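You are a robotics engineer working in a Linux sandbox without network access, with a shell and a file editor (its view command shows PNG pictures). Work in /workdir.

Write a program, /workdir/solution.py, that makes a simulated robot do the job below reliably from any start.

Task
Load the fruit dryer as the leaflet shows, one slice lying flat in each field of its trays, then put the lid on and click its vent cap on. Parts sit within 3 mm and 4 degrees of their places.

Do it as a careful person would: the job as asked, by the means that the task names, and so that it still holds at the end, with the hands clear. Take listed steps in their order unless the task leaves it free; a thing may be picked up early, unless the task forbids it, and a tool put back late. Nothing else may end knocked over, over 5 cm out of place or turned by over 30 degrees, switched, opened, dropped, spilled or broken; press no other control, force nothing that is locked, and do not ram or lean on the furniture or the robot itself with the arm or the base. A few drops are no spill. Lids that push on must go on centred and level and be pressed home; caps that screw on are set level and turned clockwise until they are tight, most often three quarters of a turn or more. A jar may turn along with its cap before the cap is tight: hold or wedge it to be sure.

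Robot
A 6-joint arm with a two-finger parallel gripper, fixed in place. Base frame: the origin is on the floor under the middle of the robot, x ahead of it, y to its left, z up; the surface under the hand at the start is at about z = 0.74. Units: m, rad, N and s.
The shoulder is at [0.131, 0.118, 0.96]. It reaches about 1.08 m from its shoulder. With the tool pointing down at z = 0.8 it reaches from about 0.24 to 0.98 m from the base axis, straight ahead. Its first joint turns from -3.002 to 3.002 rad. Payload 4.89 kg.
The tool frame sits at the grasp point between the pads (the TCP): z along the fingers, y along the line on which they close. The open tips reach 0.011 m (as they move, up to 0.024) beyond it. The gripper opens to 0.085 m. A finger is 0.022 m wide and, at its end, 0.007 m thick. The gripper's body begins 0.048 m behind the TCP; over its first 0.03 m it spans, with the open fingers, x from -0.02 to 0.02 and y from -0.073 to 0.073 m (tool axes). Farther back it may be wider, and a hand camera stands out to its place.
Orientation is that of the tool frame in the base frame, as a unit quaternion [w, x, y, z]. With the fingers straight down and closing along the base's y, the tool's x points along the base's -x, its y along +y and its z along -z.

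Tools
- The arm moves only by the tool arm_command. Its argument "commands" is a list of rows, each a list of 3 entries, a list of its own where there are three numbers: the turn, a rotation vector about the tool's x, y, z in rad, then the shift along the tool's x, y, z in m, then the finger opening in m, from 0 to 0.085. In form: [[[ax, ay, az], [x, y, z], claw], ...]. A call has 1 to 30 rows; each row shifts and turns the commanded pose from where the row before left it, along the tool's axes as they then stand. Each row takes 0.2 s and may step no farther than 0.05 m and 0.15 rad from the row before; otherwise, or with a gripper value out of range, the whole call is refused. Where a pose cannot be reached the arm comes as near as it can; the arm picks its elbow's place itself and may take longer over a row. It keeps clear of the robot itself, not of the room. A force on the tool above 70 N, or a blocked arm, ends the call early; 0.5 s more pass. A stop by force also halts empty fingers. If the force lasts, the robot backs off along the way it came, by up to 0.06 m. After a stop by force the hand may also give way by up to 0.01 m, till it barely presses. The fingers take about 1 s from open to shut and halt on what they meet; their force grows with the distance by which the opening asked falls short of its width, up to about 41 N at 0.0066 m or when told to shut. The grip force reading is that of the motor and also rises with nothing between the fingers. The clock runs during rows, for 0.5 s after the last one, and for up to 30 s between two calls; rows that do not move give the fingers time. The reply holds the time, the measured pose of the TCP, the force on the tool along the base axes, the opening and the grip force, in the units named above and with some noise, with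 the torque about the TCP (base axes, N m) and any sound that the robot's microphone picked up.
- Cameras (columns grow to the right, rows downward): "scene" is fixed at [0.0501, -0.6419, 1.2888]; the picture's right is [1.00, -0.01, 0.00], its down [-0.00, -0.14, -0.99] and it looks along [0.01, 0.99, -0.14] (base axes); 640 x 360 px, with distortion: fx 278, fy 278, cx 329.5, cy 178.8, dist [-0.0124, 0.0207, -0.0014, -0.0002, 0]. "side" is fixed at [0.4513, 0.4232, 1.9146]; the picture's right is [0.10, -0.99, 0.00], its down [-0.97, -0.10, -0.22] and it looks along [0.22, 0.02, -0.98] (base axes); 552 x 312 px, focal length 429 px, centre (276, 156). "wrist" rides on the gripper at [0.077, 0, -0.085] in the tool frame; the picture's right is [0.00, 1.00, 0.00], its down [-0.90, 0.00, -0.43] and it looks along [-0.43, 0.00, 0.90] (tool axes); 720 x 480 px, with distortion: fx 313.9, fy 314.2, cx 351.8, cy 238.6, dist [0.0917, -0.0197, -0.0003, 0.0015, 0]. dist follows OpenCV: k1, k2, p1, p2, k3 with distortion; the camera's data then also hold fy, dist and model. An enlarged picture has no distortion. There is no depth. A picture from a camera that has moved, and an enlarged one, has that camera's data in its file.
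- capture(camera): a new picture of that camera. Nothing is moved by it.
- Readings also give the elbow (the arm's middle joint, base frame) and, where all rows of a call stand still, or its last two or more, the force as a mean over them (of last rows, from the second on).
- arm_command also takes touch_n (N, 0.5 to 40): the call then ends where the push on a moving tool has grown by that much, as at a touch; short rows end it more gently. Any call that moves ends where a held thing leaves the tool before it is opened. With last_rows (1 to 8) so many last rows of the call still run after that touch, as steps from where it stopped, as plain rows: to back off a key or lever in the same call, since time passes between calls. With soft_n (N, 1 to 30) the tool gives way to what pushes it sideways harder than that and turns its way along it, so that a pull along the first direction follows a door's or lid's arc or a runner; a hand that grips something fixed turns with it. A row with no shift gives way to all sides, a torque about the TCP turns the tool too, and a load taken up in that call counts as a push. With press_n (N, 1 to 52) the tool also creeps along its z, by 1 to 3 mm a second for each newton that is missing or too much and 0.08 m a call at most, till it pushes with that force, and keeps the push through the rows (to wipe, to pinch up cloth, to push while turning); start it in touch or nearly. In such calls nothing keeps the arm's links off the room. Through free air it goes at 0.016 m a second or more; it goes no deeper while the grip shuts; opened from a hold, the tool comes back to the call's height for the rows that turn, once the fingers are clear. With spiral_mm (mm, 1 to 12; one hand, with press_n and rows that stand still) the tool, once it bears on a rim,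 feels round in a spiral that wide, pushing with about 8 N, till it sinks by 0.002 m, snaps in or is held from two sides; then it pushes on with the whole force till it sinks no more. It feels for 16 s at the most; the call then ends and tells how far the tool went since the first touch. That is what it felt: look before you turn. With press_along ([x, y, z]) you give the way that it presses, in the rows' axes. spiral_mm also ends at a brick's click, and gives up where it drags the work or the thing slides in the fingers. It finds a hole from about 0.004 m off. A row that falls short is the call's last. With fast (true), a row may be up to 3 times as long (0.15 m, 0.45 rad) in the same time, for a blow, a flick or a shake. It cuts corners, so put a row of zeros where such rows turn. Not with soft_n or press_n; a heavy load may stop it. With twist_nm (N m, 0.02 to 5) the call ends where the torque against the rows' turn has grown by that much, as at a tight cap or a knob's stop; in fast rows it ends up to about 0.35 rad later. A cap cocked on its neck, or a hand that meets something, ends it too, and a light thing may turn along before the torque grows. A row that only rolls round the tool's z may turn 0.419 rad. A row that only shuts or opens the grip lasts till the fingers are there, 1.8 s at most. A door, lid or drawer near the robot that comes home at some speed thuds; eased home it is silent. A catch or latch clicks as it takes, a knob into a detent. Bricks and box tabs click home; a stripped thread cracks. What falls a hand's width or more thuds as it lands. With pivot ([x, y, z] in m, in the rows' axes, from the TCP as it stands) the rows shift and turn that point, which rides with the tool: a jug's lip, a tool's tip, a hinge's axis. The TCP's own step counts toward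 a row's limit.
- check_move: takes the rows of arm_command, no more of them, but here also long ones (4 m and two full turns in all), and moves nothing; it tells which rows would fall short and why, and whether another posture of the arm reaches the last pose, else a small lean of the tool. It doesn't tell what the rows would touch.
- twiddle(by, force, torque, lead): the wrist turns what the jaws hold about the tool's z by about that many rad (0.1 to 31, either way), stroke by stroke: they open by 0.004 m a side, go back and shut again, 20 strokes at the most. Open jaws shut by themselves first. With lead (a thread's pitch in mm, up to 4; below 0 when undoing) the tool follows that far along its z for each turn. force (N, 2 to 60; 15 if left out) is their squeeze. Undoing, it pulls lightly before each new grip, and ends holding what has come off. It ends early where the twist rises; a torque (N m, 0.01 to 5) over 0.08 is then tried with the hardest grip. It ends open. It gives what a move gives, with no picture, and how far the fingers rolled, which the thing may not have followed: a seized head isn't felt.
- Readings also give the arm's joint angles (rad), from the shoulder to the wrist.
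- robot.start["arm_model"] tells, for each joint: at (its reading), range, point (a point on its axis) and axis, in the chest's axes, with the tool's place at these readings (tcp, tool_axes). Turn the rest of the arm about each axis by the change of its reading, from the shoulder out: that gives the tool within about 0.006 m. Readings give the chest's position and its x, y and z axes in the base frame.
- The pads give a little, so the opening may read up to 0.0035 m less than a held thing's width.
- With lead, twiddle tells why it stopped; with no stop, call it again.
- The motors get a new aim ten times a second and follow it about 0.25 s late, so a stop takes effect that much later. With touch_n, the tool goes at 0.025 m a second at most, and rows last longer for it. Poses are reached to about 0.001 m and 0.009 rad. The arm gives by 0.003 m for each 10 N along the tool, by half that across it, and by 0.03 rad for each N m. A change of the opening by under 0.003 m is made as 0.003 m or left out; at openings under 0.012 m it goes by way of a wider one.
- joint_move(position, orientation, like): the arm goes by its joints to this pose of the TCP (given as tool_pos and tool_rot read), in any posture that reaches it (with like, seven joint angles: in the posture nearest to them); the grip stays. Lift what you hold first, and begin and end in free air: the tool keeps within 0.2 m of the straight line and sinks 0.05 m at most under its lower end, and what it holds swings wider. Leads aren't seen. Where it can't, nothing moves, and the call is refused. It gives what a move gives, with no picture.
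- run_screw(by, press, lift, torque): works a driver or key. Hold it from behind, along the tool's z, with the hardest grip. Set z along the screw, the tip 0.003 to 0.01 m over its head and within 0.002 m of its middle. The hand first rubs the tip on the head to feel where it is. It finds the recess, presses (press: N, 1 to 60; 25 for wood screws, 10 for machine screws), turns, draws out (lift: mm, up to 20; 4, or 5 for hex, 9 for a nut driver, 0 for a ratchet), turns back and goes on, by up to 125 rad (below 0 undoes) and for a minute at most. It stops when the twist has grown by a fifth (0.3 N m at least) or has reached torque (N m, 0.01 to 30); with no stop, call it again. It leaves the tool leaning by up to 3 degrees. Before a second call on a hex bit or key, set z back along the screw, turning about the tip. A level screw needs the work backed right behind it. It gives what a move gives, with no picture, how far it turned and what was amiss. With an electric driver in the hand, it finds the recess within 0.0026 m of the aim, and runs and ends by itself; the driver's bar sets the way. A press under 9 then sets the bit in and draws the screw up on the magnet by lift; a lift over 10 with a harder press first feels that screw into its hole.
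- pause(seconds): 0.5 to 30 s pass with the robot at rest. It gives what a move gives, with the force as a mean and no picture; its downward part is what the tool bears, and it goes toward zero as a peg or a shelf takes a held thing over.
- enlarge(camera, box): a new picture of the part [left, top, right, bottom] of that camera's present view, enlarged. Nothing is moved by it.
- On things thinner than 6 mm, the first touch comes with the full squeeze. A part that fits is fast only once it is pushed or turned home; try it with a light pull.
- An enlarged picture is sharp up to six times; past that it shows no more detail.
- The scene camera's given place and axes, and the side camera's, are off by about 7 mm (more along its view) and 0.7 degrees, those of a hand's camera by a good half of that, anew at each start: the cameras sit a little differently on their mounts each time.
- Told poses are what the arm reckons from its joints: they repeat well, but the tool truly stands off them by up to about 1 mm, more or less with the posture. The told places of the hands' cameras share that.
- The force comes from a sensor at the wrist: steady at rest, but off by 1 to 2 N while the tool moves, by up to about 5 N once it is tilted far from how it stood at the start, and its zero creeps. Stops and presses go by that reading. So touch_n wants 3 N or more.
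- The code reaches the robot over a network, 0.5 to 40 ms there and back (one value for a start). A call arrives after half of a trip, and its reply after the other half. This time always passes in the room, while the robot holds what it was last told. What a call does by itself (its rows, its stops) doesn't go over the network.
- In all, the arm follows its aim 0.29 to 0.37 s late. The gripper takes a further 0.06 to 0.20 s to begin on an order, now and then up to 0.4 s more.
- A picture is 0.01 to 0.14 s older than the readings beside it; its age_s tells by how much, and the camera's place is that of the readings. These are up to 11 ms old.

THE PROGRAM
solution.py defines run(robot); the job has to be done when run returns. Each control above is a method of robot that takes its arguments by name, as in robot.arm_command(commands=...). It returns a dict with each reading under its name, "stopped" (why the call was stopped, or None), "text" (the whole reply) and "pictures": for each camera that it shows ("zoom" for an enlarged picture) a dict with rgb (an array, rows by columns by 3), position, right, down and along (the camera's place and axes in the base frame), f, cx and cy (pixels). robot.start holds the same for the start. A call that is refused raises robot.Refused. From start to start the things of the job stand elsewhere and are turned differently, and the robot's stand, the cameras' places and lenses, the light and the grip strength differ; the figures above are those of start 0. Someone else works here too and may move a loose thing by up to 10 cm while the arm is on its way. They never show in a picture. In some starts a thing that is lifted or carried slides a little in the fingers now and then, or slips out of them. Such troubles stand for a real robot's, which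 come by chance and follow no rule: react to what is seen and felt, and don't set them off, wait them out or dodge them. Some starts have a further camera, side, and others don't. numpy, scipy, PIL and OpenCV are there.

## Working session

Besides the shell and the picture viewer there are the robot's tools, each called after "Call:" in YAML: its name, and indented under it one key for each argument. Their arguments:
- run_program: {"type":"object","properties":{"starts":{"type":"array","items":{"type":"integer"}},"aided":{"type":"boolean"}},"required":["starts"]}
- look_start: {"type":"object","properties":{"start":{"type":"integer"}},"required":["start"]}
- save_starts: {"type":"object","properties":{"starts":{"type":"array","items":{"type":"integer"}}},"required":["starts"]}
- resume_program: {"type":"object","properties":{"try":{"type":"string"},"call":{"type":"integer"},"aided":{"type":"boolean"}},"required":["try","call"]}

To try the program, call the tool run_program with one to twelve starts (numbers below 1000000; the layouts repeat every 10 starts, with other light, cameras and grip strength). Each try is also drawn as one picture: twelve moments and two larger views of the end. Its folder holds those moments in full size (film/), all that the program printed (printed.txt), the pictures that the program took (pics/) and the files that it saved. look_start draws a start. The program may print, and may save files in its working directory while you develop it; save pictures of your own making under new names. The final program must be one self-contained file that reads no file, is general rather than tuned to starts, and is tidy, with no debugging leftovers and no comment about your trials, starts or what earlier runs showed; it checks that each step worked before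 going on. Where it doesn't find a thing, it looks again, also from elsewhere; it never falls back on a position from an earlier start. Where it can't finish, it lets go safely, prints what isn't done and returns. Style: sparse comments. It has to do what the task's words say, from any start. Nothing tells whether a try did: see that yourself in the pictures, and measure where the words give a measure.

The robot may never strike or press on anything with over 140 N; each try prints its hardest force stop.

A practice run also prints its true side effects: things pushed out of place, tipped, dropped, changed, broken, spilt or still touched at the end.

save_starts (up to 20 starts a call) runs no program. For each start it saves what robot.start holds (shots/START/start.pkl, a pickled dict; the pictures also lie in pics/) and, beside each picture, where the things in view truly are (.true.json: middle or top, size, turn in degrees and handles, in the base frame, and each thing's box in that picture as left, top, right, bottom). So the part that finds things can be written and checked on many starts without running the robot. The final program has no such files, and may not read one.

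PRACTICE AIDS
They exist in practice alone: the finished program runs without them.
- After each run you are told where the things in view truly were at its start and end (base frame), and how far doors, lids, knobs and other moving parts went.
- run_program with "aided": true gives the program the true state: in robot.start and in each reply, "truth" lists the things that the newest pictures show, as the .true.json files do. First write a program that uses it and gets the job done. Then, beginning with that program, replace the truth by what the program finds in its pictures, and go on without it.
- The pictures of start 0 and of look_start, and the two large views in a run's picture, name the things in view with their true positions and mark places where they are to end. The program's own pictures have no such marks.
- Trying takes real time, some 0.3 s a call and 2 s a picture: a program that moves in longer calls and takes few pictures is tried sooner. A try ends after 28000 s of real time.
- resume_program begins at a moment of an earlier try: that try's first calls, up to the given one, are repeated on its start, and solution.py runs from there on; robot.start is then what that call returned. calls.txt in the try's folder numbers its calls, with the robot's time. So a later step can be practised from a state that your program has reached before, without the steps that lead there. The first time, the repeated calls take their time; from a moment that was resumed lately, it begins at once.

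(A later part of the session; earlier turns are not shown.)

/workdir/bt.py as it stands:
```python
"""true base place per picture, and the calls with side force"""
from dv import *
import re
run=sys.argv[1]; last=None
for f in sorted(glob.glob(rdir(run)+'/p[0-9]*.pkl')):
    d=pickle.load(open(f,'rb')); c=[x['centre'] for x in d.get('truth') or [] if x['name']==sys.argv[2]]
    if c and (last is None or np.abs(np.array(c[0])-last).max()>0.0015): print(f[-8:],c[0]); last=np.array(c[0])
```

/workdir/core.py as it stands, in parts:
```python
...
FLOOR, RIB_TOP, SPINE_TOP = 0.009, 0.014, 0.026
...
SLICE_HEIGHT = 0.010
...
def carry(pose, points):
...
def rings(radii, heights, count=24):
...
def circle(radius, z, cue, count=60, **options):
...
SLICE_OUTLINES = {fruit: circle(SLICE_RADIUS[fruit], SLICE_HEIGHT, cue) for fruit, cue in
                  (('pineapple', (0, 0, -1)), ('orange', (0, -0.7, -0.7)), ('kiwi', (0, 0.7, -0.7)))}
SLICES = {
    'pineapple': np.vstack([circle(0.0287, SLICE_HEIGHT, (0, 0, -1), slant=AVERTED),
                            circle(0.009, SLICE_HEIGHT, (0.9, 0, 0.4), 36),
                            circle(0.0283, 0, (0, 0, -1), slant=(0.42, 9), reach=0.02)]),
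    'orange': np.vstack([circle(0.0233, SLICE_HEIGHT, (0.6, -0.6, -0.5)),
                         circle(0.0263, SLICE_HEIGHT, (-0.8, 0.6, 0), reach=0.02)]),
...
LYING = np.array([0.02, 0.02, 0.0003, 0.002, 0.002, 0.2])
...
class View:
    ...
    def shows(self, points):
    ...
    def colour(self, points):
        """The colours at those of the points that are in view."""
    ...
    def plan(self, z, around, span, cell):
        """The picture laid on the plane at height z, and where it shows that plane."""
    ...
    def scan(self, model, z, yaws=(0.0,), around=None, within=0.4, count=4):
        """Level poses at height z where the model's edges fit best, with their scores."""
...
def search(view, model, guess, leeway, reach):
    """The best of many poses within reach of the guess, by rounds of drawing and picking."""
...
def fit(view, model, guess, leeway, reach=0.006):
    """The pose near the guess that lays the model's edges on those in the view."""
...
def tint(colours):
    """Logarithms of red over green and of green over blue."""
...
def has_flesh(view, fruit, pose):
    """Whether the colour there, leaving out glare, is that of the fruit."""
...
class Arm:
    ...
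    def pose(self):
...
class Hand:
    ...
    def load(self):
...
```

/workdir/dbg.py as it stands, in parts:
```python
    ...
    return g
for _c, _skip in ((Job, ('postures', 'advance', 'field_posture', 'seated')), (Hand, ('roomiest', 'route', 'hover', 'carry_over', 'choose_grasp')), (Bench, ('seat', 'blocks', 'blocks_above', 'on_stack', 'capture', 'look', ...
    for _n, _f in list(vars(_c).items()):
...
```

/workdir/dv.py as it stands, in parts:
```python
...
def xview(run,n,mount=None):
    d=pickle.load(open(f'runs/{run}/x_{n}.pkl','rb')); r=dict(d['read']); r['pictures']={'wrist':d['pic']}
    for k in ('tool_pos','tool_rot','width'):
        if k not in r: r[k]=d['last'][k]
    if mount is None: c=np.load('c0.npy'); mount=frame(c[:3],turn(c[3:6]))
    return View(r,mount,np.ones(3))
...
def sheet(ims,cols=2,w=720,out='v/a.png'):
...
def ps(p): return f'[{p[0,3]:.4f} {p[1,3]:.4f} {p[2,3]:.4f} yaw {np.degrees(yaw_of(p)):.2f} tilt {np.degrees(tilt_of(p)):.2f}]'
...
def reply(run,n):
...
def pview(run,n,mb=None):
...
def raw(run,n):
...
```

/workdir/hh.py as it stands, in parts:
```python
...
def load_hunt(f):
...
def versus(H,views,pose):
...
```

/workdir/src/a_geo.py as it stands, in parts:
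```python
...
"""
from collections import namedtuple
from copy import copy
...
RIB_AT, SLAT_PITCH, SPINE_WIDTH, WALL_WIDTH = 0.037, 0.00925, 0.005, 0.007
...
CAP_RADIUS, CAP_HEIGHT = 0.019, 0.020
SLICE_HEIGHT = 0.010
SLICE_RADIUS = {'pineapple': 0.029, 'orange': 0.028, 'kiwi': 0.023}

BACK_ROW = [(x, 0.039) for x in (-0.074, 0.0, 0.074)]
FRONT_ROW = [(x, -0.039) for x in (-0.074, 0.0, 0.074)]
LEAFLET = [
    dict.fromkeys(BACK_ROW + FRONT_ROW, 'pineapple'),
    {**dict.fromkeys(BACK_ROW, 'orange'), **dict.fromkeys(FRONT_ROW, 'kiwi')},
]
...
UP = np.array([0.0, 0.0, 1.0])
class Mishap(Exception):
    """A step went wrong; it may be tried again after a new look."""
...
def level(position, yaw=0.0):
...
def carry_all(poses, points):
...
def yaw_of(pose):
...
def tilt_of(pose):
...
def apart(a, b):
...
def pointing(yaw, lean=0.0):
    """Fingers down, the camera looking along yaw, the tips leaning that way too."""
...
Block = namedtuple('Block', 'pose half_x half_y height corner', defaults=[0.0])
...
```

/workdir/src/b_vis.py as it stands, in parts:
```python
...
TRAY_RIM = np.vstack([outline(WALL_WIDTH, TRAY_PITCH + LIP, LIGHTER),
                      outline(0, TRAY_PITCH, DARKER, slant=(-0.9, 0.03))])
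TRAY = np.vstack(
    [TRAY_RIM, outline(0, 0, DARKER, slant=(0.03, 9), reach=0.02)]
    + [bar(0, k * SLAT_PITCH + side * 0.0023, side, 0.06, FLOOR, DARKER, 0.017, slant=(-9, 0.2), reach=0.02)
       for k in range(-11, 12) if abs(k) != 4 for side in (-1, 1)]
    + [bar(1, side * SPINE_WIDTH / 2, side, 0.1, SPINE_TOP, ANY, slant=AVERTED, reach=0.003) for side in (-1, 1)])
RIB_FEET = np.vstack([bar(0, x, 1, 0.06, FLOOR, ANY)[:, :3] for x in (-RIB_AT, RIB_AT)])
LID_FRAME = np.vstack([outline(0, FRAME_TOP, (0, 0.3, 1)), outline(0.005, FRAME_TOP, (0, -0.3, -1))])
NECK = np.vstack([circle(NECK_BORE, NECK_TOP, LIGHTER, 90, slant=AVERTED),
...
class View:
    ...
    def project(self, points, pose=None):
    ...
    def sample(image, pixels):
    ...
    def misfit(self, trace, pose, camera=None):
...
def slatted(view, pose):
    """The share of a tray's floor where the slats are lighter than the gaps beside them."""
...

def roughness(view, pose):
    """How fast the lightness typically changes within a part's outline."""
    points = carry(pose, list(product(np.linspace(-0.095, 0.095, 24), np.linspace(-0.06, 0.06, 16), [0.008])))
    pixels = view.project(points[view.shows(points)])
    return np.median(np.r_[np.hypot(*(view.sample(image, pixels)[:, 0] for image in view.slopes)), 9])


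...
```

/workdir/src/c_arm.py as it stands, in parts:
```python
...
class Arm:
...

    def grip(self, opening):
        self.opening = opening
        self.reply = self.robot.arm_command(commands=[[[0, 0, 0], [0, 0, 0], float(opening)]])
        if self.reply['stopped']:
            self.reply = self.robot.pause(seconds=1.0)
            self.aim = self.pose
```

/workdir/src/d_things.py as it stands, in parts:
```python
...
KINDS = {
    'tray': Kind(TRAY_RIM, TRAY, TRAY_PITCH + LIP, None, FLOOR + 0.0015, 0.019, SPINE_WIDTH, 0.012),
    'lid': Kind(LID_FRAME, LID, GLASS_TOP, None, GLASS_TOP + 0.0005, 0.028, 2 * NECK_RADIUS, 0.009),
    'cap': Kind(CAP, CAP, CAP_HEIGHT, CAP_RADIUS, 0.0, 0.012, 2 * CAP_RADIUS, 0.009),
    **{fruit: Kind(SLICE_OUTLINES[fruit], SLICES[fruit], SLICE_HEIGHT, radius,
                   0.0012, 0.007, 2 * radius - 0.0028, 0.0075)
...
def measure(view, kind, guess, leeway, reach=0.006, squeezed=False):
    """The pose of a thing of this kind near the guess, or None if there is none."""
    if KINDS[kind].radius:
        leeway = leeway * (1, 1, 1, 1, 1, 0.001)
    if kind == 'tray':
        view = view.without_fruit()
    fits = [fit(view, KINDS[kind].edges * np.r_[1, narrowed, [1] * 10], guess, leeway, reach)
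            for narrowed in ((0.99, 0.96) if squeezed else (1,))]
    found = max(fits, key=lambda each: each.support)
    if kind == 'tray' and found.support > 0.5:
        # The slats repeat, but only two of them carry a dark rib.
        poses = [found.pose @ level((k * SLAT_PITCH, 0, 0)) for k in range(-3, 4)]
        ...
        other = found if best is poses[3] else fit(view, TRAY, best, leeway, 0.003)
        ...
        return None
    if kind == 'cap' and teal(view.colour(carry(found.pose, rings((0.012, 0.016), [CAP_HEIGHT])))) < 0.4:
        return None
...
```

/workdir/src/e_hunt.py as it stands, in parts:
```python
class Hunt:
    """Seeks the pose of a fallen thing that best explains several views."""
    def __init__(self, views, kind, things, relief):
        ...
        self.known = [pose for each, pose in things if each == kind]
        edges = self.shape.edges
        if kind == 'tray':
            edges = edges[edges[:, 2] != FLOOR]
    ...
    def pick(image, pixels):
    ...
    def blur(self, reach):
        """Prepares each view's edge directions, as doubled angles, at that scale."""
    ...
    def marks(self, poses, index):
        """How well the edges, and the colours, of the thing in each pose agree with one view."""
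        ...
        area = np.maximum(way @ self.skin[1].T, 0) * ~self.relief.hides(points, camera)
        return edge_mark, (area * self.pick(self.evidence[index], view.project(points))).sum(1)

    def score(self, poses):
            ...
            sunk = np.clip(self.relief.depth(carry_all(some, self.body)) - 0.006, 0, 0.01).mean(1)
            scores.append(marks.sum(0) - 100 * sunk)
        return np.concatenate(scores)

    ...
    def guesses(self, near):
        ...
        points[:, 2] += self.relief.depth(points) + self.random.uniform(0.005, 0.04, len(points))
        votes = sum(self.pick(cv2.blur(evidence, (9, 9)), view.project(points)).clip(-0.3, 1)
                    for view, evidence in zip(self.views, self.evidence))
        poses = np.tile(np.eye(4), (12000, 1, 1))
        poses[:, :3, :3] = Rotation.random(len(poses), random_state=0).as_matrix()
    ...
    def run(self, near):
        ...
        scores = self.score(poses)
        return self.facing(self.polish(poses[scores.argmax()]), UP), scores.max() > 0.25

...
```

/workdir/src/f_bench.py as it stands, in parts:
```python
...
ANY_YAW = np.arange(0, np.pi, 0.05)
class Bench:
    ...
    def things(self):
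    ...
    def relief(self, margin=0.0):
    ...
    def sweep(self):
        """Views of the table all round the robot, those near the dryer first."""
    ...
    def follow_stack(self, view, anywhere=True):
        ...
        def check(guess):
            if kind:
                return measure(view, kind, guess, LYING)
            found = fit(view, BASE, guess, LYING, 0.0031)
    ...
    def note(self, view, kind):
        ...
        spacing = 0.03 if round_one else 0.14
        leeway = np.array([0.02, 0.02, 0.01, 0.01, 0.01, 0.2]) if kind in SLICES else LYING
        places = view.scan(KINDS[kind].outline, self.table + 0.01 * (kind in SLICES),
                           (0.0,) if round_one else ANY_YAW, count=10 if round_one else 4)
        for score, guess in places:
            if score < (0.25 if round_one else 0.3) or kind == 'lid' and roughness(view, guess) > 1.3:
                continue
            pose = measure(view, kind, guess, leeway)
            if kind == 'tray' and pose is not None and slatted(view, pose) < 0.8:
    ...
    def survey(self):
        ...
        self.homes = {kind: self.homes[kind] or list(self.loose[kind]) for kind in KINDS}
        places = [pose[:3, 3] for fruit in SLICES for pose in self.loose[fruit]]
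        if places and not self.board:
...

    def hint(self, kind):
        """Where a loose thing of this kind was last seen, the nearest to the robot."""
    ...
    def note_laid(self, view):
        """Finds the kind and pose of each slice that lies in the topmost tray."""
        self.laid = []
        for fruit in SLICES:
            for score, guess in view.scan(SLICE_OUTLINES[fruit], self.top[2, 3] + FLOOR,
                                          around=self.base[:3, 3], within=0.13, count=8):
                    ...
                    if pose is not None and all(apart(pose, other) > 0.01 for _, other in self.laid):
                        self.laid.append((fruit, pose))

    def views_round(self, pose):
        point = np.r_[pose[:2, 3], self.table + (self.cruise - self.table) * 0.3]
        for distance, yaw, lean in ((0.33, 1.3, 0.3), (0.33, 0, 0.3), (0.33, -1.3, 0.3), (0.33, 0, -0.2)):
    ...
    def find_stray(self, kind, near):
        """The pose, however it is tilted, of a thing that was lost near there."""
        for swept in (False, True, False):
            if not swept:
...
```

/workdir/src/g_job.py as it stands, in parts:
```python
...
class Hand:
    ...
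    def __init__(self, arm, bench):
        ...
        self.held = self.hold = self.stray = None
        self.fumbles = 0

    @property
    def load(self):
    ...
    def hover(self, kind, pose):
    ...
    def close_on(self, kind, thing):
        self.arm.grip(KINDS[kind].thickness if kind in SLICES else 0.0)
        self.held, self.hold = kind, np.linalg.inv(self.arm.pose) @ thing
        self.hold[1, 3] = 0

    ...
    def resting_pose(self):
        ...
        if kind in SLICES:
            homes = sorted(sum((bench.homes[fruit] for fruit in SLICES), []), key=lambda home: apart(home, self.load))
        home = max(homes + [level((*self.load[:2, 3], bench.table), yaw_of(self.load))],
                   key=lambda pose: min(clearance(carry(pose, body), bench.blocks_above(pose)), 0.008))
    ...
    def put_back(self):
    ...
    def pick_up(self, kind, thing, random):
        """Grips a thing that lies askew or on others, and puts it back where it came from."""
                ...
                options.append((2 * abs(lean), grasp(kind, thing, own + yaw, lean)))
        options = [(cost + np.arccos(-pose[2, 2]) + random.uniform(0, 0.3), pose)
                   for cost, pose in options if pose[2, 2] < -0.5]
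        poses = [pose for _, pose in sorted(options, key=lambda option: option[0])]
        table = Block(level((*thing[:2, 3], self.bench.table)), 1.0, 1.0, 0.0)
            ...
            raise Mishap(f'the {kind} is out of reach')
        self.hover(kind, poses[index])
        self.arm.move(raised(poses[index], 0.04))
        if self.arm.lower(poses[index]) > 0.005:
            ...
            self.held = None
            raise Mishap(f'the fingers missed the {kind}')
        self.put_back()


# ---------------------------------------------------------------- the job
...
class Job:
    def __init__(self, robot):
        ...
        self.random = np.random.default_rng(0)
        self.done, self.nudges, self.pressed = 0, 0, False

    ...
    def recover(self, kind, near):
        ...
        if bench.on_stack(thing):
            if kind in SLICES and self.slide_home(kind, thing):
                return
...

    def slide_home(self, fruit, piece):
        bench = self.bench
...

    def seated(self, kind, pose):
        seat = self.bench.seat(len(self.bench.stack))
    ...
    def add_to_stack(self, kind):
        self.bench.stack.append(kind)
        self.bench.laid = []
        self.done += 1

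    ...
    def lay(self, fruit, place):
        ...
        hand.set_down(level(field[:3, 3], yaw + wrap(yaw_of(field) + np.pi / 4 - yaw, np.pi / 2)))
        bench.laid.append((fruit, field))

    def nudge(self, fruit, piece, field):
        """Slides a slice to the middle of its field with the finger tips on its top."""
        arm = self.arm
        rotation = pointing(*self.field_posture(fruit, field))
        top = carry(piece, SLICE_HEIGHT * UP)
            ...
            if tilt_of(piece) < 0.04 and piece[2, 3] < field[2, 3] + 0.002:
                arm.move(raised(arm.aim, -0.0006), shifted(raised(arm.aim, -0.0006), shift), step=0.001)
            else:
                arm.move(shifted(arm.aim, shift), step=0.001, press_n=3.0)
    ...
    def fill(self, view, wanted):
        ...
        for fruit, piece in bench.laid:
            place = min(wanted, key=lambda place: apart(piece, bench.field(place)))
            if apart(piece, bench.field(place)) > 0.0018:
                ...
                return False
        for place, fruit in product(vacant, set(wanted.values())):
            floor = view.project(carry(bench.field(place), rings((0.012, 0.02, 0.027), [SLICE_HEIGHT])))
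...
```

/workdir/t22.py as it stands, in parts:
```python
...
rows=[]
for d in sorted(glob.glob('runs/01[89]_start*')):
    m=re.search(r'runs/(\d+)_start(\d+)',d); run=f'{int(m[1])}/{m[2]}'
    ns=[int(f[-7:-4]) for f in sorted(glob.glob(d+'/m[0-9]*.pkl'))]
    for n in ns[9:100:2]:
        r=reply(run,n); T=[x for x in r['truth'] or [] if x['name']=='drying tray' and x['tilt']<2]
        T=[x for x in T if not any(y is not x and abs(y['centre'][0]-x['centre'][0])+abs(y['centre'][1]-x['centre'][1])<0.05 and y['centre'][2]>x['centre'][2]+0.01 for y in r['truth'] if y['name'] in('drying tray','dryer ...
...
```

```bash
cd /workdir && cat > t24.py <<'E'
from dv import *
import re
rows=[]; col=[]
for d in sorted(glob.glob('runs/01[89]_start*')):
    m=re.search(r'runs/(\d+)_start(\d+)',d); run=f'{int(m[1])}/{m[2]}'
    ns=[int(f[-7:-4]) for f in sorted(glob.glob(d+'/m[0-9]*.pkl'))]
    tops=[]
    for n in ns[8:]:
        r=reply(run,n); z=r['tool_pos'][2]; xy=np.hypot(r['tool_pos'][0]-0.79,r['tool_pos'][1]-0.44)
        if r['width']>0.08 and z<1.012 and xy<0.04: tops.append(n)
    for n in ns[8:13]+tops[3::3][:8]:
        v=pview(run,n); top=n in tops
        z=0.752 if not top else max(x['foot_top_z'][0] for x in v.truth if x['name']=='drying tray')+FLOOR
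        for fruit in SLICES:
            T=[x for x in v.truth if fruit in x['name'] and abs(x['centre'][2]-0.005-z)<0.003 and x['tilt']<3]
            C=v.scan(SLICE_OUTLINES[fruit],z,count=8,**(dict(around=(0.77,0.44,0),within=0.13) if top else {}))
            for s,g in C:
                if s<0.25: continue
                f=fit(v,SLICES[fruit],g,LYING*(1,1,1,1,1,0.001))
                e=min([np.hypot(*(f.pose[:2,3]-x['centre'][:2])) for x in T]+[1])
                face=carry(f.pose,rings((0.013,0.016,0.019),[SLICE_HEIGHT]))
                rows.append((run,n,top,fruit,s,f.support,f.spread,has_flesh(v,fruit,f.pose),e,v.shows(face).mean(),f.pose))
                if e<0.003: col.append((run,fruit,tint(v.colour(face))))
        if not top:
            P=np.array([(x,y,0.74) for x in np.arange(0.5,0.85,0.005) for y in np.arange(0.57,0.59,0.005)])
            col.append((run,'wood',tint(v.colour(P))))
pickle.dump((rows,col),open('v/rows2.pkl','wb'))
E
time python t24.py
cat > t25.py <<'E'
from dv import *
R,col=pickle.load(open('v/rows2.pkl','rb')); q=lambda x:np.percentile(x,[0,2,10,50,90,98,100]).round(2) if len(x) else ''
for top in (False,True):
  for fruit in SLICES:
    A=np.array([r[4:10] for r in R if r[2]==top and r[3]==fruit],float); t=(A[:,4]<0.004)&(A[:,5]>0.9); f=(A[:,4]>=0.006)&(A[:,3]>0)
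    print(top,fruit,t.sum(),'score',q(A[t,0]),'sup',q(A[t,1]),'flesh',A[t,3].mean().round(2),'err',q(A[t,4]*1e3)[3:])
    print('   false w. flesh',f.sum(),'score',q(A[f,0]),'sup',q(A[f,1]),'sum',q(A[f,0]+A[f,1])[4:],'true sum',q(A[t,0]+A[t,1])[:3])
for k in ('orange','wood','pineapple','kiwi'):
    out=[]
    for run in sorted({c[0] for c in col}):
        T=np.vstack([c[2] for c in col if c[0]==run and c[1]==k]); out.append((*np.percentile(np.hypot(*T.T),[10,50,90]),*np.percentile(np.degrees(np.arctan2(T[:,1],T[:,0])),[10,50,90])))
    print(k,'rich10/50/90 hue10/50/90 min',np.min(out,0).round(2),'max',np.max(out,0).round(2))
E
python t25.py
```

```text
False pineapple 137 score [0.48 0.57 0.69 0.92 0.94 0.94 0.94] sup [0.63 0.76 0.87 1.   1.   1.   1.  ] flesh 0.99 err [0.91 1.74 2.36 3.  ]
   false w. flesh 36 score [0.39 0.39 0.4  0.48 0.9  0.91 0.91] sup [0.09 0.13 0.19 0.39 0.49 0.54 0.54] sum [1.29 1.31 1.32] true sum [1.24 1.39 1.63]
False orange 67 score [0.58 0.61 0.82 0.88 0.9  0.91 0.91] sup [0.66 0.71 0.88 1.   1.   1.   1.  ] flesh 0.99 err [0.89 1.59 1.8  1.85]
   false w. flesh 199 score [0.32 0.33 0.34 0.38 0.45 0.57 0.87] sup [0.   0.   0.03 0.11 0.22 0.37 0.4 ] sum [0.66 0.8  0.9 ] true sum [1.33 1.38 1.67]
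False kiwi 56 score [0.63 0.9  0.9  0.91 0.94 0.94 0.94] sup [1. 1. 1. 1. 1. 1. 1.] flesh 1.0 err [0.89 1.71 2.6  2.64]
   false w. flesh 4 score [0.36 0.36 0.36 0.37 0.38 0.38 0.38] sup [0.22 0.22 0.23 0.25 0.26 0.27 0.27] sum [0.63 0.63 0.63] true sum [1.63 1.9  1.9 ]
True pineapple 113 score [0.87 0.89 0.91 0.92 0.93 0.93 0.94] sup [0.56 0.61 0.83 0.96 1.   1.   1.  ] flesh 1.0 err [0.7  1.62 2.23 2.43]
   false w. flesh 94 score [0.25 0.25 0.26 0.3  0.35 0.51 0.87] sup [0.1  0.11 0.13 0.22 0.34 0.39 0.47] sum [0.66 0.79 1.34] true sum [1.47 1.52 1.76]
True orange 40 score [0.86 0.86 0.87 0.87 0.88 0.88 0.88] sup [0.52 0.57 1.   1.   1.   1.   1.  ] flesh 1.0 err [0.69 1.56 2.11 2.26]
   false w. flesh 95 score [0.25 0.25 0.26 0.3  0.4  0.43 0.44] sup [0.01 0.03 0.09 0.14 0.24 0.33 0.41] sum [0.59 0.65 0.74] true sum [1.41 1.45 1.86]
True kiwi 38 score [0.28 0.28 0.9  0.91 0.92 0.92 0.92] sup [1. 1. 1. 1. 1. 1. 1.] flesh 1.0 err [0.85 1.49 1.79 1.85]
   false w. flesh 17 score [0.27 0.27 0.3  0.37 0.4  0.41 0.42] sup [0.   0.01 0.03 0.1  0.13 0.22 0.26] sum [0.51 0.57 0.59] true sum [1.28 1.28 1.9 ]
orange rich10/50/90 hue10/50/90 min [ 0.32  0.75  1.03 41.39 54.82 61.9 ] max [ 0.61  0.93  1.3  52.63 58.32 67.52]
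wood rich10/50/90 hue10/50/90 min [   0.01    0.28    0.4  -113.27   48.92   53.52] max [ 0.06  0.39  0.46 46.14 53.   96.51]
pineapple rich10/50/90 hue10/50/90 min [ 0.43  0.69  0.88 70.75 74.62 76.97] max [ 0.54  0.75  0.96 73.71 76.9  82.64]
kiwi rich10/50/90 hue10/50/90 min [  0.52   0.79   1.03 102.95 106.41 108.33] max [  0.73   0.89   1.33 105.48 107.43 110.67]
real	2m2.881s
user	2m20.540s
sys	0m4.476s
```

```bash
cd /workdir && python - <<'E'
from dv import *
sheet([raw('19/1',90),raw('19/1',92),raw('19/13',156),raw('19/13',158)],w=600)
for run,n in (('19/1',92),('19/13',158)): print([(x['centre'],x['tilt']) for x in reply(run,n)['truth'] if 'orange' in x['name']])
for f in ('runs/019_start1/h091.pkl','runs/019_start13/h157.pkl'):
    d=pickle.load(open(f,'rb')); print(ps(d['near']),[(k,ps(p)[:22]) for k,p in d['things'] if k=='orange'])
E
```

```text
[([0.682, 0.088, 0.757], 0), ([0.811, 0.516, 0.84], 0), ([0.764, 0.174, 0.757], 0)]
[([0.761, 0.259, 0.757], 0), ([0.806, 0.514, 0.84], 0), ([0.774, 0.258, 0.767], 0)]
[0.7429 0.2515 0.8552 yaw 39.80 tilt 0.17] [('orange', '[0.8106 0.5158 0.8357 '), ('orange', '[0.7643 0.1739 0.7528 ')]
[0.7738 0.2569 0.8747 yaw 54.39 tilt 0.17] [('orange', '[0.8063 0.5136 0.8343 '), ('orange', '[0.7615 0.2587 0.7510 ')]
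```

View /workdir/v/a.png

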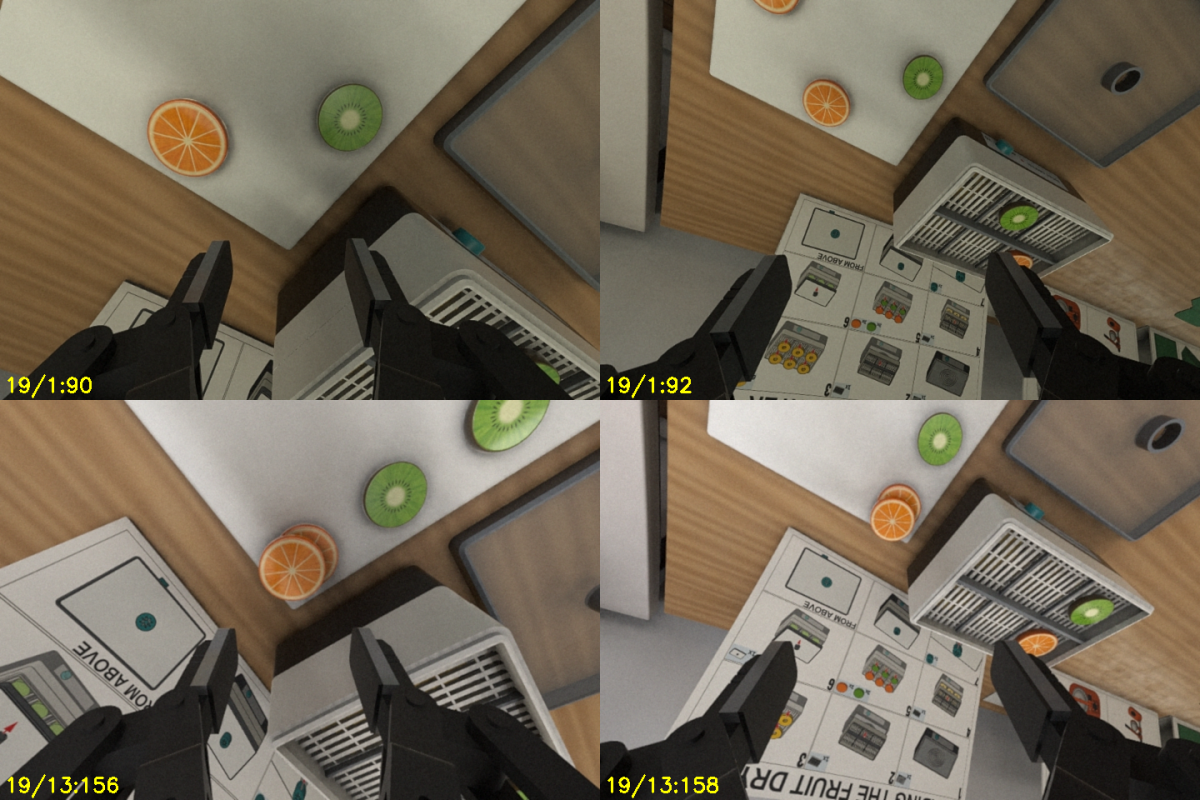

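```bash
cd /workdir && python sg.py 19/1 88 90 | head -20; python - <<'E'
import re,glob,numpy as np
W={}
for f in glob.glob('runs/01[89]_start*/log.txt'):
    L=open(f).read().split('\n')
    for i,l in enumerate(L):
        m=re.search(r'> close_on  (\w+)',l)
        if m:
            n=re.search(r'F \[.*?, (\S+)\] w (\S+) (\S+)',L[i+1].replace(', ',',',1).replace(', ',',',1).replace(', ',',',1))
            if n: W.setdefault(m[1],[]).append([float(x) for x in n.groups()])
for k,v in W.items(): v=np.array(v); print(k,len(v),'w',np.percentile(v[:,1],[0,5,50,95,100]).round(4),'f',np.percentile(v[:,2],[0,5,50,95,100]).round(1))
E
```

```text
#257 PIC 88
fit V88 120 [0.6827 0.0883 0.7525 y33.7 t0.0] -> [0.6834 0.0887 0.7521 y33.7 t0.5] sup 0.81 sp 0.17
fit V88 120 [0.6827 0.0883 0.7525 y33.7 t0.0] -> [0.6831 0.0886 0.7525 y33.7 t0.4] sup 1.00 sp 0.15
< take = [0.6829 0.0880 0.7525 y33.7 t0.0]
> carry_to  [0.8121 0.4411 0.8354 y46.7 t0.0]
DROP orange 18 30
#258 t524.4 n22 [0.7424 0.251 0.8773] F [0.4 0.0 -0.4] w 0.0691 0.1
#259 t526.0 n1 [0.7424 0.251 0.8773] F [0.2 0.0 -0.5] w 0.0531 0.1
#260 PIC 89
! check_hold Mishap('the orange does not lie in the fingers as it should')
! carry_to Mishap('the orange does not lie in the fingers as it should')
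! lay Mishap('the orange does not lie in the fingers as it should')
! fill Mishap('the orange does not lie in the fingers as it should')
> let_go
> holding
#261 PIC 90
< holding = False
tray 24 w [0.0047 0.0047 0.0048 0.005  0.0068] f [20.1 20.6 28.3 38.5 39. ]
pineapple 113 w [0.0556 0.0559 0.0569 0.0573 0.0574] f [1.  1.4 4.1 6.6 8. ]
kiwi 34 w [0.0429 0.0429 0.0436 0.0438 0.0442] f [0.1 0.5 1.  1.5 1.6]
orange 57 w [0.0507 0.0528 0.0543 0.0552 0.0601] f [ 0.   0.3  2.5  7.8 26.2]
lid 6 w [0.0281 0.0281 0.0281 0.0282 0.0282] f [21.3 22.9 29.4 39.4 41.3]
cap 6 w [0.0372 0.0372 0.0375 0.038  0.0381] f [21.2 22.8 29.3 38.  39.8]
```

```bash
cd /workdir && python sg.py 19/1 87 88 | head; for f in runs/01[89]_start*/log.txt; do grep -A1 "> close_on  orange" $f | grep '#' | sed 's/.*F//' | tr '\n' ';' | cut -c1-420; echo; done
```

```text
#252 PIC 87
fit V87 120 [0.6842 0.0877 0.7488 y0.0 t0.1] -> [0.6829 0.0880 0.7525 y0.0 t0.1] sup 1.00 sp 0.20
#253 t514.7 n25 [0.6836 0.088 0.7686] F [0.1 0.2 0.9] w 0.0688 0.2 row 25: TOUCH
< lower  [0.6829 0.0880 0.7750 y-146.3 t180.0] 0.0110 = -0.0064
#254 t515.8 n2 [0.6821 0.0879 0.7752] F [-0.2 0.1 -0.5] w 0.0688 0.1
#255 t517.6 n1 [0.6822 0.0878 0.7746] F [0.1 0.4 0.2] w 0.0531 0.0 row 1: the held thing left the tool
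#256 t519.1 n0 [0.6822 0.0878 0.7746] F [0.0 0.2 0.1] w 0.0531 0.1
#257 PIC 88
fit V88 120 [0.6827 0.0883 0.7525 y33.7 t0.0] -> [0.6834 0.0887 0.7521 y33.7 t0.5] sup 0.81 sp 0.17
 [-0.4, -0.1, 0.7] w 0.0543 2.9; [0.5, -0.2, -0.3] w 0.054 2.7; [-0.4, -0.2, 1.0] w 0.0543 3.1;


 [0.2, -0.6, 2.0] w 0.0544 2.9; [0.8, 0.3, 1.3] w 0.0544 3.1; [0.1, -0.3, 0.1] w 0.0544 3.0;

 [-0.1, 0.1, -0.2] w 0.0544 1.8; [0.5, 0.7, 1.9] w 0.054 2.1; [0.6, 0.6, 0.5] w 0.0544 2.4;

 [-0.4, -0.3, 0.3] w 0.0544 3.3; [-0.2, 0.1, 0.1] w 0.0544 2.2; [-0.2, -0.4, 0.5] w 0.0544 3.0;

 [-0.3, -0.1, 0.0] w 0.0541 1.7; [0.1, 0.4, 0.2] w 0.0531 0.0 stopped in row 1: the held thing left the tool; the commanded pose is now the measured one; [-0.6, 0.1, 0.2] w 0.0541 1.5; [-0.2, 0.3, -0.6] w 0.0528 0.3; [-0.2, -0.3, 0.5] w 0.0541 2.1;

 [-0.1, 0.0, -0.1] w 0.0543 2.4; [-0.7, -0.1, -0.4] w 0.0543 3.0; [-0.4, 0.2, 1.1] w 0.0543 3.6; [-0.1, -0.3, -0.1] w 0.0543 2.2; [0.3, -0.3, -0.1] w 0.0533 0.1; [-2.8, -0.6, 5.7] w 0.0549 4.6; [0.5, -1.0, 2.5] w 0.0543 3.8; [-0.1, -0.8, 3.3] w 0.0541 3.3; [0.2, -0.5, 0.7] w 0.0551 3.9 stopped in row 1: the held thing left the tool; the commanded pose is now the measured one; [0.0, -0.7, 2.4] w 0.0541 2.8; [0.2, -0.5



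 [-0.2, -1.4, 1.1] w 0.0545 2.7; [-1.0, -0.6, 0.5] w 0.0545 2.5; [-0.4, -0.7, 0.4] w 0.0545 2.1; [-0.4, -0.3, 2.3] w 0.0541 1.9; [-1.0, -0.9, 1.3] w 0.0545 2.5;

 [0.1, -0.2, -0.3] w 0.0556 0.0 stopped in row 1: the held thing left the tool; the commanded pose is now the measured one; [-0.1, -0.1, 0.9] w 0.0541 2.6; [0.4, -0.2, 0.2] w 0.0536 1.6; [0.2, 0.3, 1.0] w 0.0543 2.3; [0.2, -0.5, 0.8] w 0.0543 2.4; [0.0, -0.4, 1.0] w 0.0543 2.8;
```

```bash
cd /workdir && python - <<'E'
from dv import *
for n in (9,10,87,88,92,135,137,138,153):
    print(n,[(x['centre'][:2],x['size']) for x in reply('19/1',n)['truth'] if 'orange' in x['name']])
ims=[]
for n,c in ((87,(0.6829,0.0880,0.7525)),(88,(0.6829,0.0880,0.7525)),(137,(0.6829,0.0880,0.7525)),(138,(0.6829,0.0880,0.7525)),(68,None),(69,None)):
    if c is None: continue
    v=pview('19/1',n); lab,clear,o=v.plan(0.7625,c,0.04,0.0002)
    im=(np.clip(cv2.cvtColor(lab,cv2.COLOR_Lab2RGB),0,1)*255).astype(np.uint8).copy()
    for r in (0.0233,0.028): cv2.circle(im,(200,200),int(r/0.0002),(0,0,255),1)
    ims.append(im)
sheet(ims,4,400)
E
python sg.py 19/1 137 139 | head -14
```

```text
9 [([0.683, 0.088], [0.056, 0.056, 0.01]), ([0.51, 0.251], [0.056, 0.056, 0.01]), ([0.764, 0.174], [0.056, 0.056, 0.01])]
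10 [([0.683, 0.088], [0.056, 0.056, 0.01]), ([0.51, 0.251], [0.056, 0.056, 0.01]), ([0.764, 0.174], [0.056, 0.056, 0.01])]
87 [([0.683, 0.088], [0.056, 0.056, 0.01]), ([0.811, 0.516], [0.056, 0.056, 0.01]), ([0.764, 0.174], [0.056, 0.056, 0.01])]
88 [([0.682, 0.088], [0.056, 0.056, 0.01]), ([0.811, 0.516], [0.056, 0.056, 0.01]), ([0.764, 0.174], [0.056, 0.056, 0.01])]
92 [([0.682, 0.088], [0.056, 0.056, 0.01]), ([0.811, 0.516], [0.056, 0.056, 0.01]), ([0.764, 0.174], [0.056, 0.056, 0.01])]
135 [([0.682, 0.088], [0.056, 0.056, 0.01]), ([0.811, 0.516], [0.056, 0.056, 0.01]), ([0.812, 0.441], [0.056, 0.056, 0.01])]
137 [([0.682, 0.088], [0.056, 0.056, 0.01]), ([0.811, 0.516], [0.056, 0.056, 0.01]), ([0.812, 0.441], [0.056, 0.056, 0.01])]
138 [([0.681, 0.089], [0.056, 0.056, 0.01]), ([0.811, 0.516], [0.056, 0.056, 0.01]), ([0.812, 0.441], [0.056, 0.056, 0.01])]
153 [([0.815, 0.367], [0.056, 0.056, 0.01]), ([0.811, 0.516], [0.056, 0.056, 0.01]), ([0.812, 0.441], [0.056, 0.056, 0.01])]
#384 PIC 137
fit V137 120 [0.6823 0.0888 0.7509 y76.1 t0.0] -> [0.6842 0.0902 0.7484 y76.1 t1.8] sup 1.00 sp 0.24
#385 t788.0 n27 [0.6851 0.0895 0.7687] F [-0.4 0.1 1.0] w 0.0688 0.3 row 24: TOUCH
< lower  [0.6842 0.0902 0.7710 y-122.0 t180.0] 0.0110 = -0.0023
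#386 t789.1 n2 [0.682 0.0891 0.7747] F [-0.4 0.1 -0.5] w 0.0688 0.1
#387 t790.1 n1 [0.682 0.089 0.7747] F [-0.2 0.3 -0.6] w 0.0528 0.3
#388 PIC 138
fit V138 120 [0.6819 0.0891 0.7525 y58.0 t0.0] -> [0.6823 0.0888 0.7521 y58.0 t2.5] sup 0.96 sp 0.16
fit V138 120 [0.6819 0.0891 0.7525 y58.0 t0.0] -> [0.6819 0.0885 0.7527 y58.0 t2.3] sup 1.00 sp 0.15
< take = [0.6830 0.0884 0.7525 y58.0 t0.0]
> carry_to  [0.8143 0.3673 0.8354 y46.6 t0.0]
DROP orange 17 22
#389 t795.1 n21 [0.8025 0.3423 0.897] F [-0.5 -0.5 -0.1] w 0.0688 0.1 heard: thud
#390 t796.4 n1 [0.8025 0.3421 0.897] F [-0.6 -0.5 0.1] w 0.0528 0.0
```

View /workdir/v/a.png

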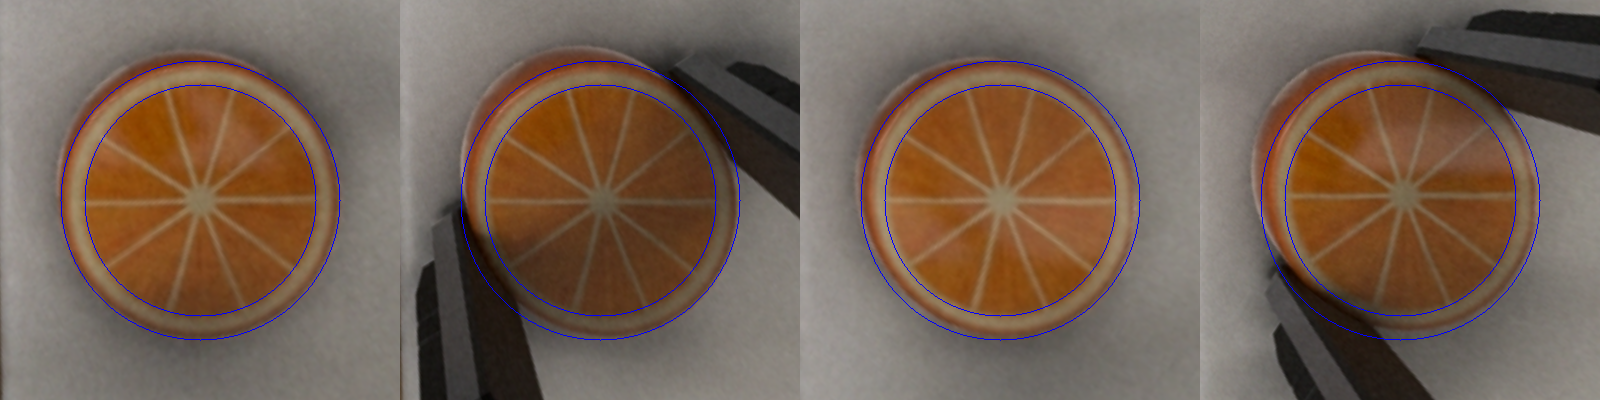

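```bash
cd /workdir && python sg.py 19/1 56 59 | tail -22 | cut -c1-130; python bt.py 19/1 'drying tray' | head -0; python - <<'E'
from dv import *
for n in (56,57,58,59,62,63,64): print(n,[(x['centre'],x['yaw']) for x in reply('19/1',n)['truth'] if 'tray' in x['name'] and x['centre'][2]<0.8])
E
```

```text
fit V57 156 [0.8142 0.3666 0.8074 y0.0 t0.0] -> [0.8154 0.3667 0.8075 y0.0 t0.0] sup 0.98 sp 0.18
< fill = True
> stack_up  tray
> draw_near  [0.7754 0.7050 0.7402 y80.7 t0.1]
#163 t329.6 n7 [0.7435 0.6722 0.9449] F [-0.2 -0.2 0.4] w 0.0851 0.0
#164 PIC 58
fit V58 1134 [0.7754 0.7050 0.7402 y80.7 t0.1] -> [0.7752 0.7052 0.7402 y80.8 t0.1] sup 1.00 sp 0.11
#165 t332.7 n9 [0.6841 0.6339 0.8281] F [-0.7 0.5 0.6] w 0.0253 0.0
#166 t336.2 n14 [0.6842 0.6335 0.7783] F [-0.1 0.5 0.6] w 0.0253 0.0
< lower  [0.6841 0.6338 0.7779 y-99.2 t179.9] = 0.0004
#167 t337.7 n1 [0.6842 0.6335 0.7784] F [-0.4 0.5 0.8] w 0.0 29.5
! draw_near Mishap('the fingers missed the tray')
! stack_up Mishap('the fingers missed the tray')
> let_go
#168 t338.9 n1 [0.6842 0.6335 0.7784] F [-0.3 0.5 0.5] w 0.0128 0.0
#169 t340.8 n6 [0.6843 0.634 0.8871] F [-0.4 -0.1 -0.1] w 0.0128 0.0
#170 t342.7 n1 [0.6843 0.634 0.8871] F [-0.1 0.0 -0.3] w 0.0851 0.1
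> recover  tray [0.7754 0.7050 0.7402 y80.7 t0.1]
> find_stray  tray [0.7754 0.7050 0.7402 y80.7 t0.1]
#171 t345.9 n12 [0.7668 0.4805 0.9319] F [0.0 -0.8 0.1] w 0.0851 0.0
#172 PIC 59
#173 t349.5 n14 [0.7335 0.6468 1.0125] F [0.5 0.1 0.1] w 0.0851 0.1
56 [([0.775, 0.705, 0.756], -99.0)]
57 [([0.775, 0.705, 0.756], -99.0)]
58 [([0.775, 0.705, 0.756], -99.0)]
59 [([0.726, 0.773, 0.756], -98.0)]
62 [([0.726, 0.773, 0.756], -98.0)]
63 [([0.726, 0.773, 0.756], -98.0)]
64 [([0.726, 0.773, 0.756], -98.0)]Exception ignored on flushing sys.stdout:
BrokenPipeError: [Errno 32] Broken pipe
```

```bash
cd /workdir && cat > ed.py <<'E'
class Ed:
    def __init__(s,f): s.f='src/'+f; s.t=open(s.f).read()
    def rep(s,a,b):
        assert s.t.count(a)==1,(s.t.count(a),a); s.t=s.t.replace(a,b); return s
    def cut(s,a,b,new):
        assert s.t.count(a)==1,(s.t.count(a),a); i=s.t.index(a); j=s.t.index(b,i) if b else len(s.t); s.t=s.t[:i]+new+s.t[j:]; return s
    def save(s): open(s.f,'w').write(s.t)
E
python - <<'E'
from ed import Ed
e=Ed('a_geo.py').rep("SLICE_HEIGHT = 0.010\n","BOARD_HEIGHT, SLICE_HEIGHT = 0.012, 0.010\n"); e.save()
e=Ed('b_vis.py')
e.cut("RIB_FEET =","LID_FRAME","""TRAY_ENDS = TRAY_RIM[TRAY_RIM[:, 3] != 0]
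RIB_FEET = np.array(list(product((-RIB_AT, RIB_AT), np.outer((-1, 1), np.linspace(0.012, 0.065, 12)).flat, [FLOOR])))
""")
e.rep("def roughness(","""def in_step(view, pose):
    \"\"\"How well a tray's dark ribs and its ends, which unlike the slats do not repeat, fit the view.\"\"\"
    points = [carry(pose, RIB_FEET + shift) for shift in (0.002 * UP, (SLAT_PITCH, 0, 0), (-SLAT_PITCH, 0, 0))]
    shown = np.all([view.shows(some) for some in points], axis=0)
    rib, left, right = (view.sample(view.lab, view.project(some))[:, 0] for some in points)
    trace, sought = view.trace(TRAY_ENDS, pose, 0.002)
    return ((shown & (rib < 0.85 * np.maximum(left, right))).sum() / max(shown.sum(), 16)
            + (np.abs(view.misfit(trace, pose)) < 2).sum() / max(len(sought), 30))


def roughness(""")
e.save()
e=Ed('d_things.py')
e.cut("    if kind == 'tray' and found.support > 0.5:","    if kind == 'cap' and teal","""    if kind == 'tray' and found.support > 0.25:
        slip = max(range(-3, 4), key=lambda k: in_step(view, found.pose @ level((k * SLAT_PITCH, 0, 0))) - 0.2 * bool(k))
        if slip:
            found = fit(view, TRAY, found.pose @ level((slip * SLAT_PITCH, 0, 0)), leeway, 0.003)
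        if in_step(view, found.pose) < 0.6:
            return None
        if found.support > 0.3 and slatted(view, found.pose) > 0.85:
            return found.pose
    if found.support < (0.6 if kind not in SLICES else 0.68 if squeezed else 0.5) or found.spread > 0.003:
        return None
    if kind in SLICES and not has_flesh(view, kind, found.pose):
        return None
""")
e.save()

e=Ed('e_hunt.py')
e.rep("""        return edge_mark, (area * self.pick(self.evidence[index], view.project(points))).sum(1)
""","""        halo = view.project(carry_all(poses, rings([1.35 * self.shape.radius], [self.shape.height / 2], 14)))
        spill = np.abs(way[:, 2]) * np.maximum(self.pick(self.evidence[index], halo), 0).mean(1)
        return edge_mark, (area * self.pick(self.evidence[index], view.project(points))).sum(1) - spill
""")
e.rep("""            scores.append(marks.sum(0) - 100 * sunk)
""","""            middles = carry_all(some, self.shape.height / 2 * UP[None])
            taken = np.linalg.norm(middles - self.taken, axis=2).min(1) < 0.008
            scores.append(marks.sum(0) - 100 * sunk - taken)
""")
e.rep("""        edges = self.shape.edges
""","""        self.taken = np.array([carry(pose, self.shape.height / 2 * UP) for pose in self.known] + [-UP])
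        edges = self.shape.edges
""")
e.rep("""        votes = sum(self.pick(cv2.blur(evidence, (9, 9)), view.project(points)).clip(-0.3, 1)
                    for view, evidence in zip(self.views, self.evidence))
""","""        spots = [cv2.blur(each, (9, 9)).clip(-0.3, 1) - cv2.blur(each, (121, 121)).clip(0, 1) for each in self.evidence]
        votes = sum(self.pick(spot, view.project(points)) for view, spot in zip(self.views, spots))
        votes -= 2 * np.linalg.norm(points - near[:3, 3], axis=1)
""")
e.rep("scores.max() > 0.25","scores.max() > (0.55 if self.shape.radius else 0.25)")
e.save()

e=Ed('f_bench.py')
e.cut("        leeway = np.array([0.02, 0.02, 0.01, 0.01, 0.01, 0.2]) if","        for score, guess in places:","""        places = view.scan(KINDS[kind].outline, self.table + BOARD_HEIGHT * (kind in SLICES),
                           (0.0,) if round_one else ANY_YAW, count=10 if round_one else 4)
""")
e.rep("measure(view, kind, guess, leeway)","measure(view, kind, guess, LYING)")
e.cut("        places = [pose[:3, 3] for fruit","    def hint(","""        self.board = [Block(level((*home[:2, 3], self.table), yaw_of(self.base)), 0.045, 0.045, BOARD_HEIGHT, 0.01)
                      for fruit in SLICES for home in self.homes[fruit]]

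""")
e.rep("""        self.laid = []
        for fruit in SLICES:
""","""        known, self.laid = self.laid, []
        for fruit in SLICES:
""")
e.rep("""                        self.laid.append((fruit, pose))
""","""                        self.laid.append((fruit, pose))
        self.laid += [(fruit, pose) for fruit, pose in known
                      if has_flesh(view, fruit, pose) and all(apart(pose, other) > 0.02 for _, other in self.laid)]
""")
e.cut("        for swept in (False, True, False):",None,"""        for swept in (False, True):
            views = list(self.sweep() if swept else self.views_round(near))
            found, sure = Hunt(views, kind, self.things(), self.relief(-0.002)).run(near)
            if sure and (swept or apart(found, near) > 0.1):
                found, sure = Hunt(list(self.views_round(found)), kind, self.things(), self.relief(-0.002)).run(found)
            if sure:
                return found
        raise Mishap(f'the {kind} is not in sight')


""")
e.save()

e=Ed('c_arm.py')
e.rep("""    def grip(self, opening):
        self.opening = opening
        self.reply = self.robot.arm_command(commands=[[[0, 0, 0], [0, 0, 0], float(opening)]])
""","""    def grip(self, *openings):
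        self.opening = openings[-1]
        self.reply = self.robot.arm_command(commands=[[[0, 0, 0], [0, 0, 0], float(each)] for each in openings])
""")
e.save()

e=Ed('g_job.py')
e.rep("""        self.arm.grip(KINDS[kind].thickness if kind in SLICES else 0.0)
        self.held, self.hold = kind, np.linalg.inv(self.arm.pose) @ thing
""","""        arm, thickness = self.arm, KINDS[kind].thickness
        if kind in SLICES:
            for opening in (thickness, thickness - 0.0012):
                arm.grip(opening + 0.004, opening)
                if arm.reply['gripper_force'] > 0.4 or arm.width > opening + 0.0005:
                    break
        else:
            arm.grip(0.0)
        self.held, self.hold = kind, np.linalg.inv(arm.pose) @ thing
""")
e.rep("        self.fumbles = 0\n\n    @property","        self.fumbles, self.balked = 0, []\n\n    @property")
e.rep("""            homes = sorted(sum((bench.homes[fruit] for fruit in SLICES), []), key=lambda home: apart(home, self.load))
""","""            homes = [home for fruit in SLICES for home in bench.homes[fruit] if apart(home, self.load) > 0.06]
            homes.sort(key=lambda home: apart(home, self.load))
""")
e.rep("""        options = [(cost + np.arccos(-pose[2, 2]) + random.uniform(0, 0.3), pose)
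                   for cost, pose in options if pose[2, 2] < -0.5]
""","""        balked = np.array([pose[:3, 1] for pose in self.balked if apart(pose, thing) < 0.03] + [0 * UP])
        options = [(cost + np.arccos(-pose[2, 2]) + 2 * (np.abs(balked @ pose[:3, 1]) > 0.94).sum()
                    + random.uniform(0, 0.3), pose) for cost, pose in options if pose[2, 2] < -0.5]
""")
e.rep("""        self.hover(kind, poses[index])
""","""        self.balked.append(poses[index])
        self.hover(kind, poses[index])
""")
e.rep("""            raise Mishap(f'the fingers missed the {kind}')
        self.put_back()
""","""            raise Mishap(f'the fingers missed the {kind}')
        self.balked.pop()
        self.put_back()
""")
e.rep("        self.done, self.nudges, self.pressed = 0, 0, False","        self.done, self.nudges, self.pressed = 0, Counter(), False")
e.cut("    def slide_home(","    def seated(","""    def nearest_field(self, piece):
        return min(BACK_ROW + FRONT_ROW, key=lambda place: apart(piece, self.bench.field(place)))

    def slide_home(self, fruit, piece):
        \"\"\"Slides a slice that fell into the tray toward its field, if that is free. Tells whether it is.\"\"\"
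        bench, place = self.bench, self.nearest_field(piece)
        field = bench.field(place)
        if LEAFLET[len(bench.stack) - 1][place] != fruit or any(apart(field, other) < 0.02 for _, other in bench.laid):
            return False
        if tilt_of(piece) < 0.07 and abs(piece[2, 3] - field[2, 3]) < 0.003:
            bench.laid.append((fruit, level((*piece[:2, 3], field[2, 3]))))
            return True
        if tilt_of(piece) > 0.7 or self.nudges[place] > 2:
            return False
        self.hand.stray = fruit, piece
        self.nudge(fruit, piece, place)
        return True

""")
e.rep("            if kind in SLICES and self.slide_home(kind, thing):","            if kind in SLICES and bench.stack[-1:] == ['tray'] and self.slide_home(kind, thing):")
e.rep("""        bench.laid.append((fruit, field))

    def nudge(self, fruit, piece, field):""","""        self.nudges[place] = 0

    def nudge(self, fruit, piece, place):""")
e.rep("""        arm = self.arm
        rotation = pointing(*self""","""        arm, field = self.arm, self.bench.field(place)
        self.nudges[place] += 1
        rotation = pointing(*self""")
e.rep("shift), step=0.001)\n","shift), step=0.001, touch_n=7)\n")
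e.cut("            place = min(wanted, key","        for place, fruit in product(vacant","""            place = self.nearest_field(piece)
            belongs = vacant.pop(place, None) == fruit
            if belongs and apart(piece, bench.field(place)) < 0.0018 + 0.0002 * min(self.nudges[place], 3):
                continue
            bench.laid = [entry for entry in bench.laid if entry[1] is not piece]
            if belongs and self.nudges[place] < 6:
                self.nudge(fruit, piece, place)
            else:
                self.hand.stray = fruit, piece
                self.hand.pick_up(fruit, piece, self.random)
            return False
""")
e.rep("        self.bench.laid = []\n        self.done += 1","        self.bench.laid, self.nudges = [], Counter()\n        self.done += 1")
e.save()
Ed('a_geo.py').rep("import namedtuple","import Counter, namedtuple").save()
E
sed -i "s/'seated')), (Hand/'seated', 'nearest_field')), (Hand/" dbg.py
python build.py dbg.py x_drop.py
cat > hh2.py <<'E'
from hh import *
for f in sys.argv[1:]:
    H,d,views=load_hunt('runs/'+f+'.pkl'); t=time.time(); p,sure=H.run(d['near'])
    m=np.mean([H.marks(p[None],i) for i in range(len(views))],axis=0)[:,0]
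    print(f,d['kind'],ps(p),sure,m.round(2),versus(H,views,p),round(time.time()-t))
E
python hh2.py 019_start1/h{036,091,095,100} 019_start13/h{072,109,157,161,166,171,180,190,195} 019_start2/h038 019_start5/h044
```

```text
019_start1/h036 pineapple [0.7024 0.2585 0.7606 yaw 107.34 tilt 19.95] True [0.75 0.76] err 1.0 tilt 19.9/18 12
019_start1/h091 orange [0.6821 0.0891 0.7521 yaw 96.34 tilt 4.58] False [ 0.35 -0.06] err 0.8 tilt 4.6/0 9
019_start1/h095 orange [0.6876 0.0886 0.7408 yaw -75.65 tilt 5.85] False [0.17 0.06] err 12.5 tilt 5.9/0 9
019_start1/h100 orange [0.2020 0.9598 0.7573 yaw 78.08 tilt 30.42] False [ 0.04 -0.05] err 756.0 tilt 30.4/0 7Traceback (most recent call last):
  File "/workdir/hh2.py", line 3, in <module>
    H,d,views=load_hunt('runs/'+f+'.pkl'); t=time.time(); p,sure=H.run(d['near'])
              ~~~~~~~~~^^^^^^^^^^^^^^^^^^
  File "/workdir/hh.py", line 3, in load_hunt
    d=pickle.load(open(f,'rb')); m=__import__('re').search(r'runs/(\d+)_start(\d+)',f); run=f'{int(m[1])}/{m[2]}'
                  ~~~~^^^^^^^^
FileNotFoundError: [Errno 2] No such file or directory: 'runs/019_start13/h072.pkl'
```

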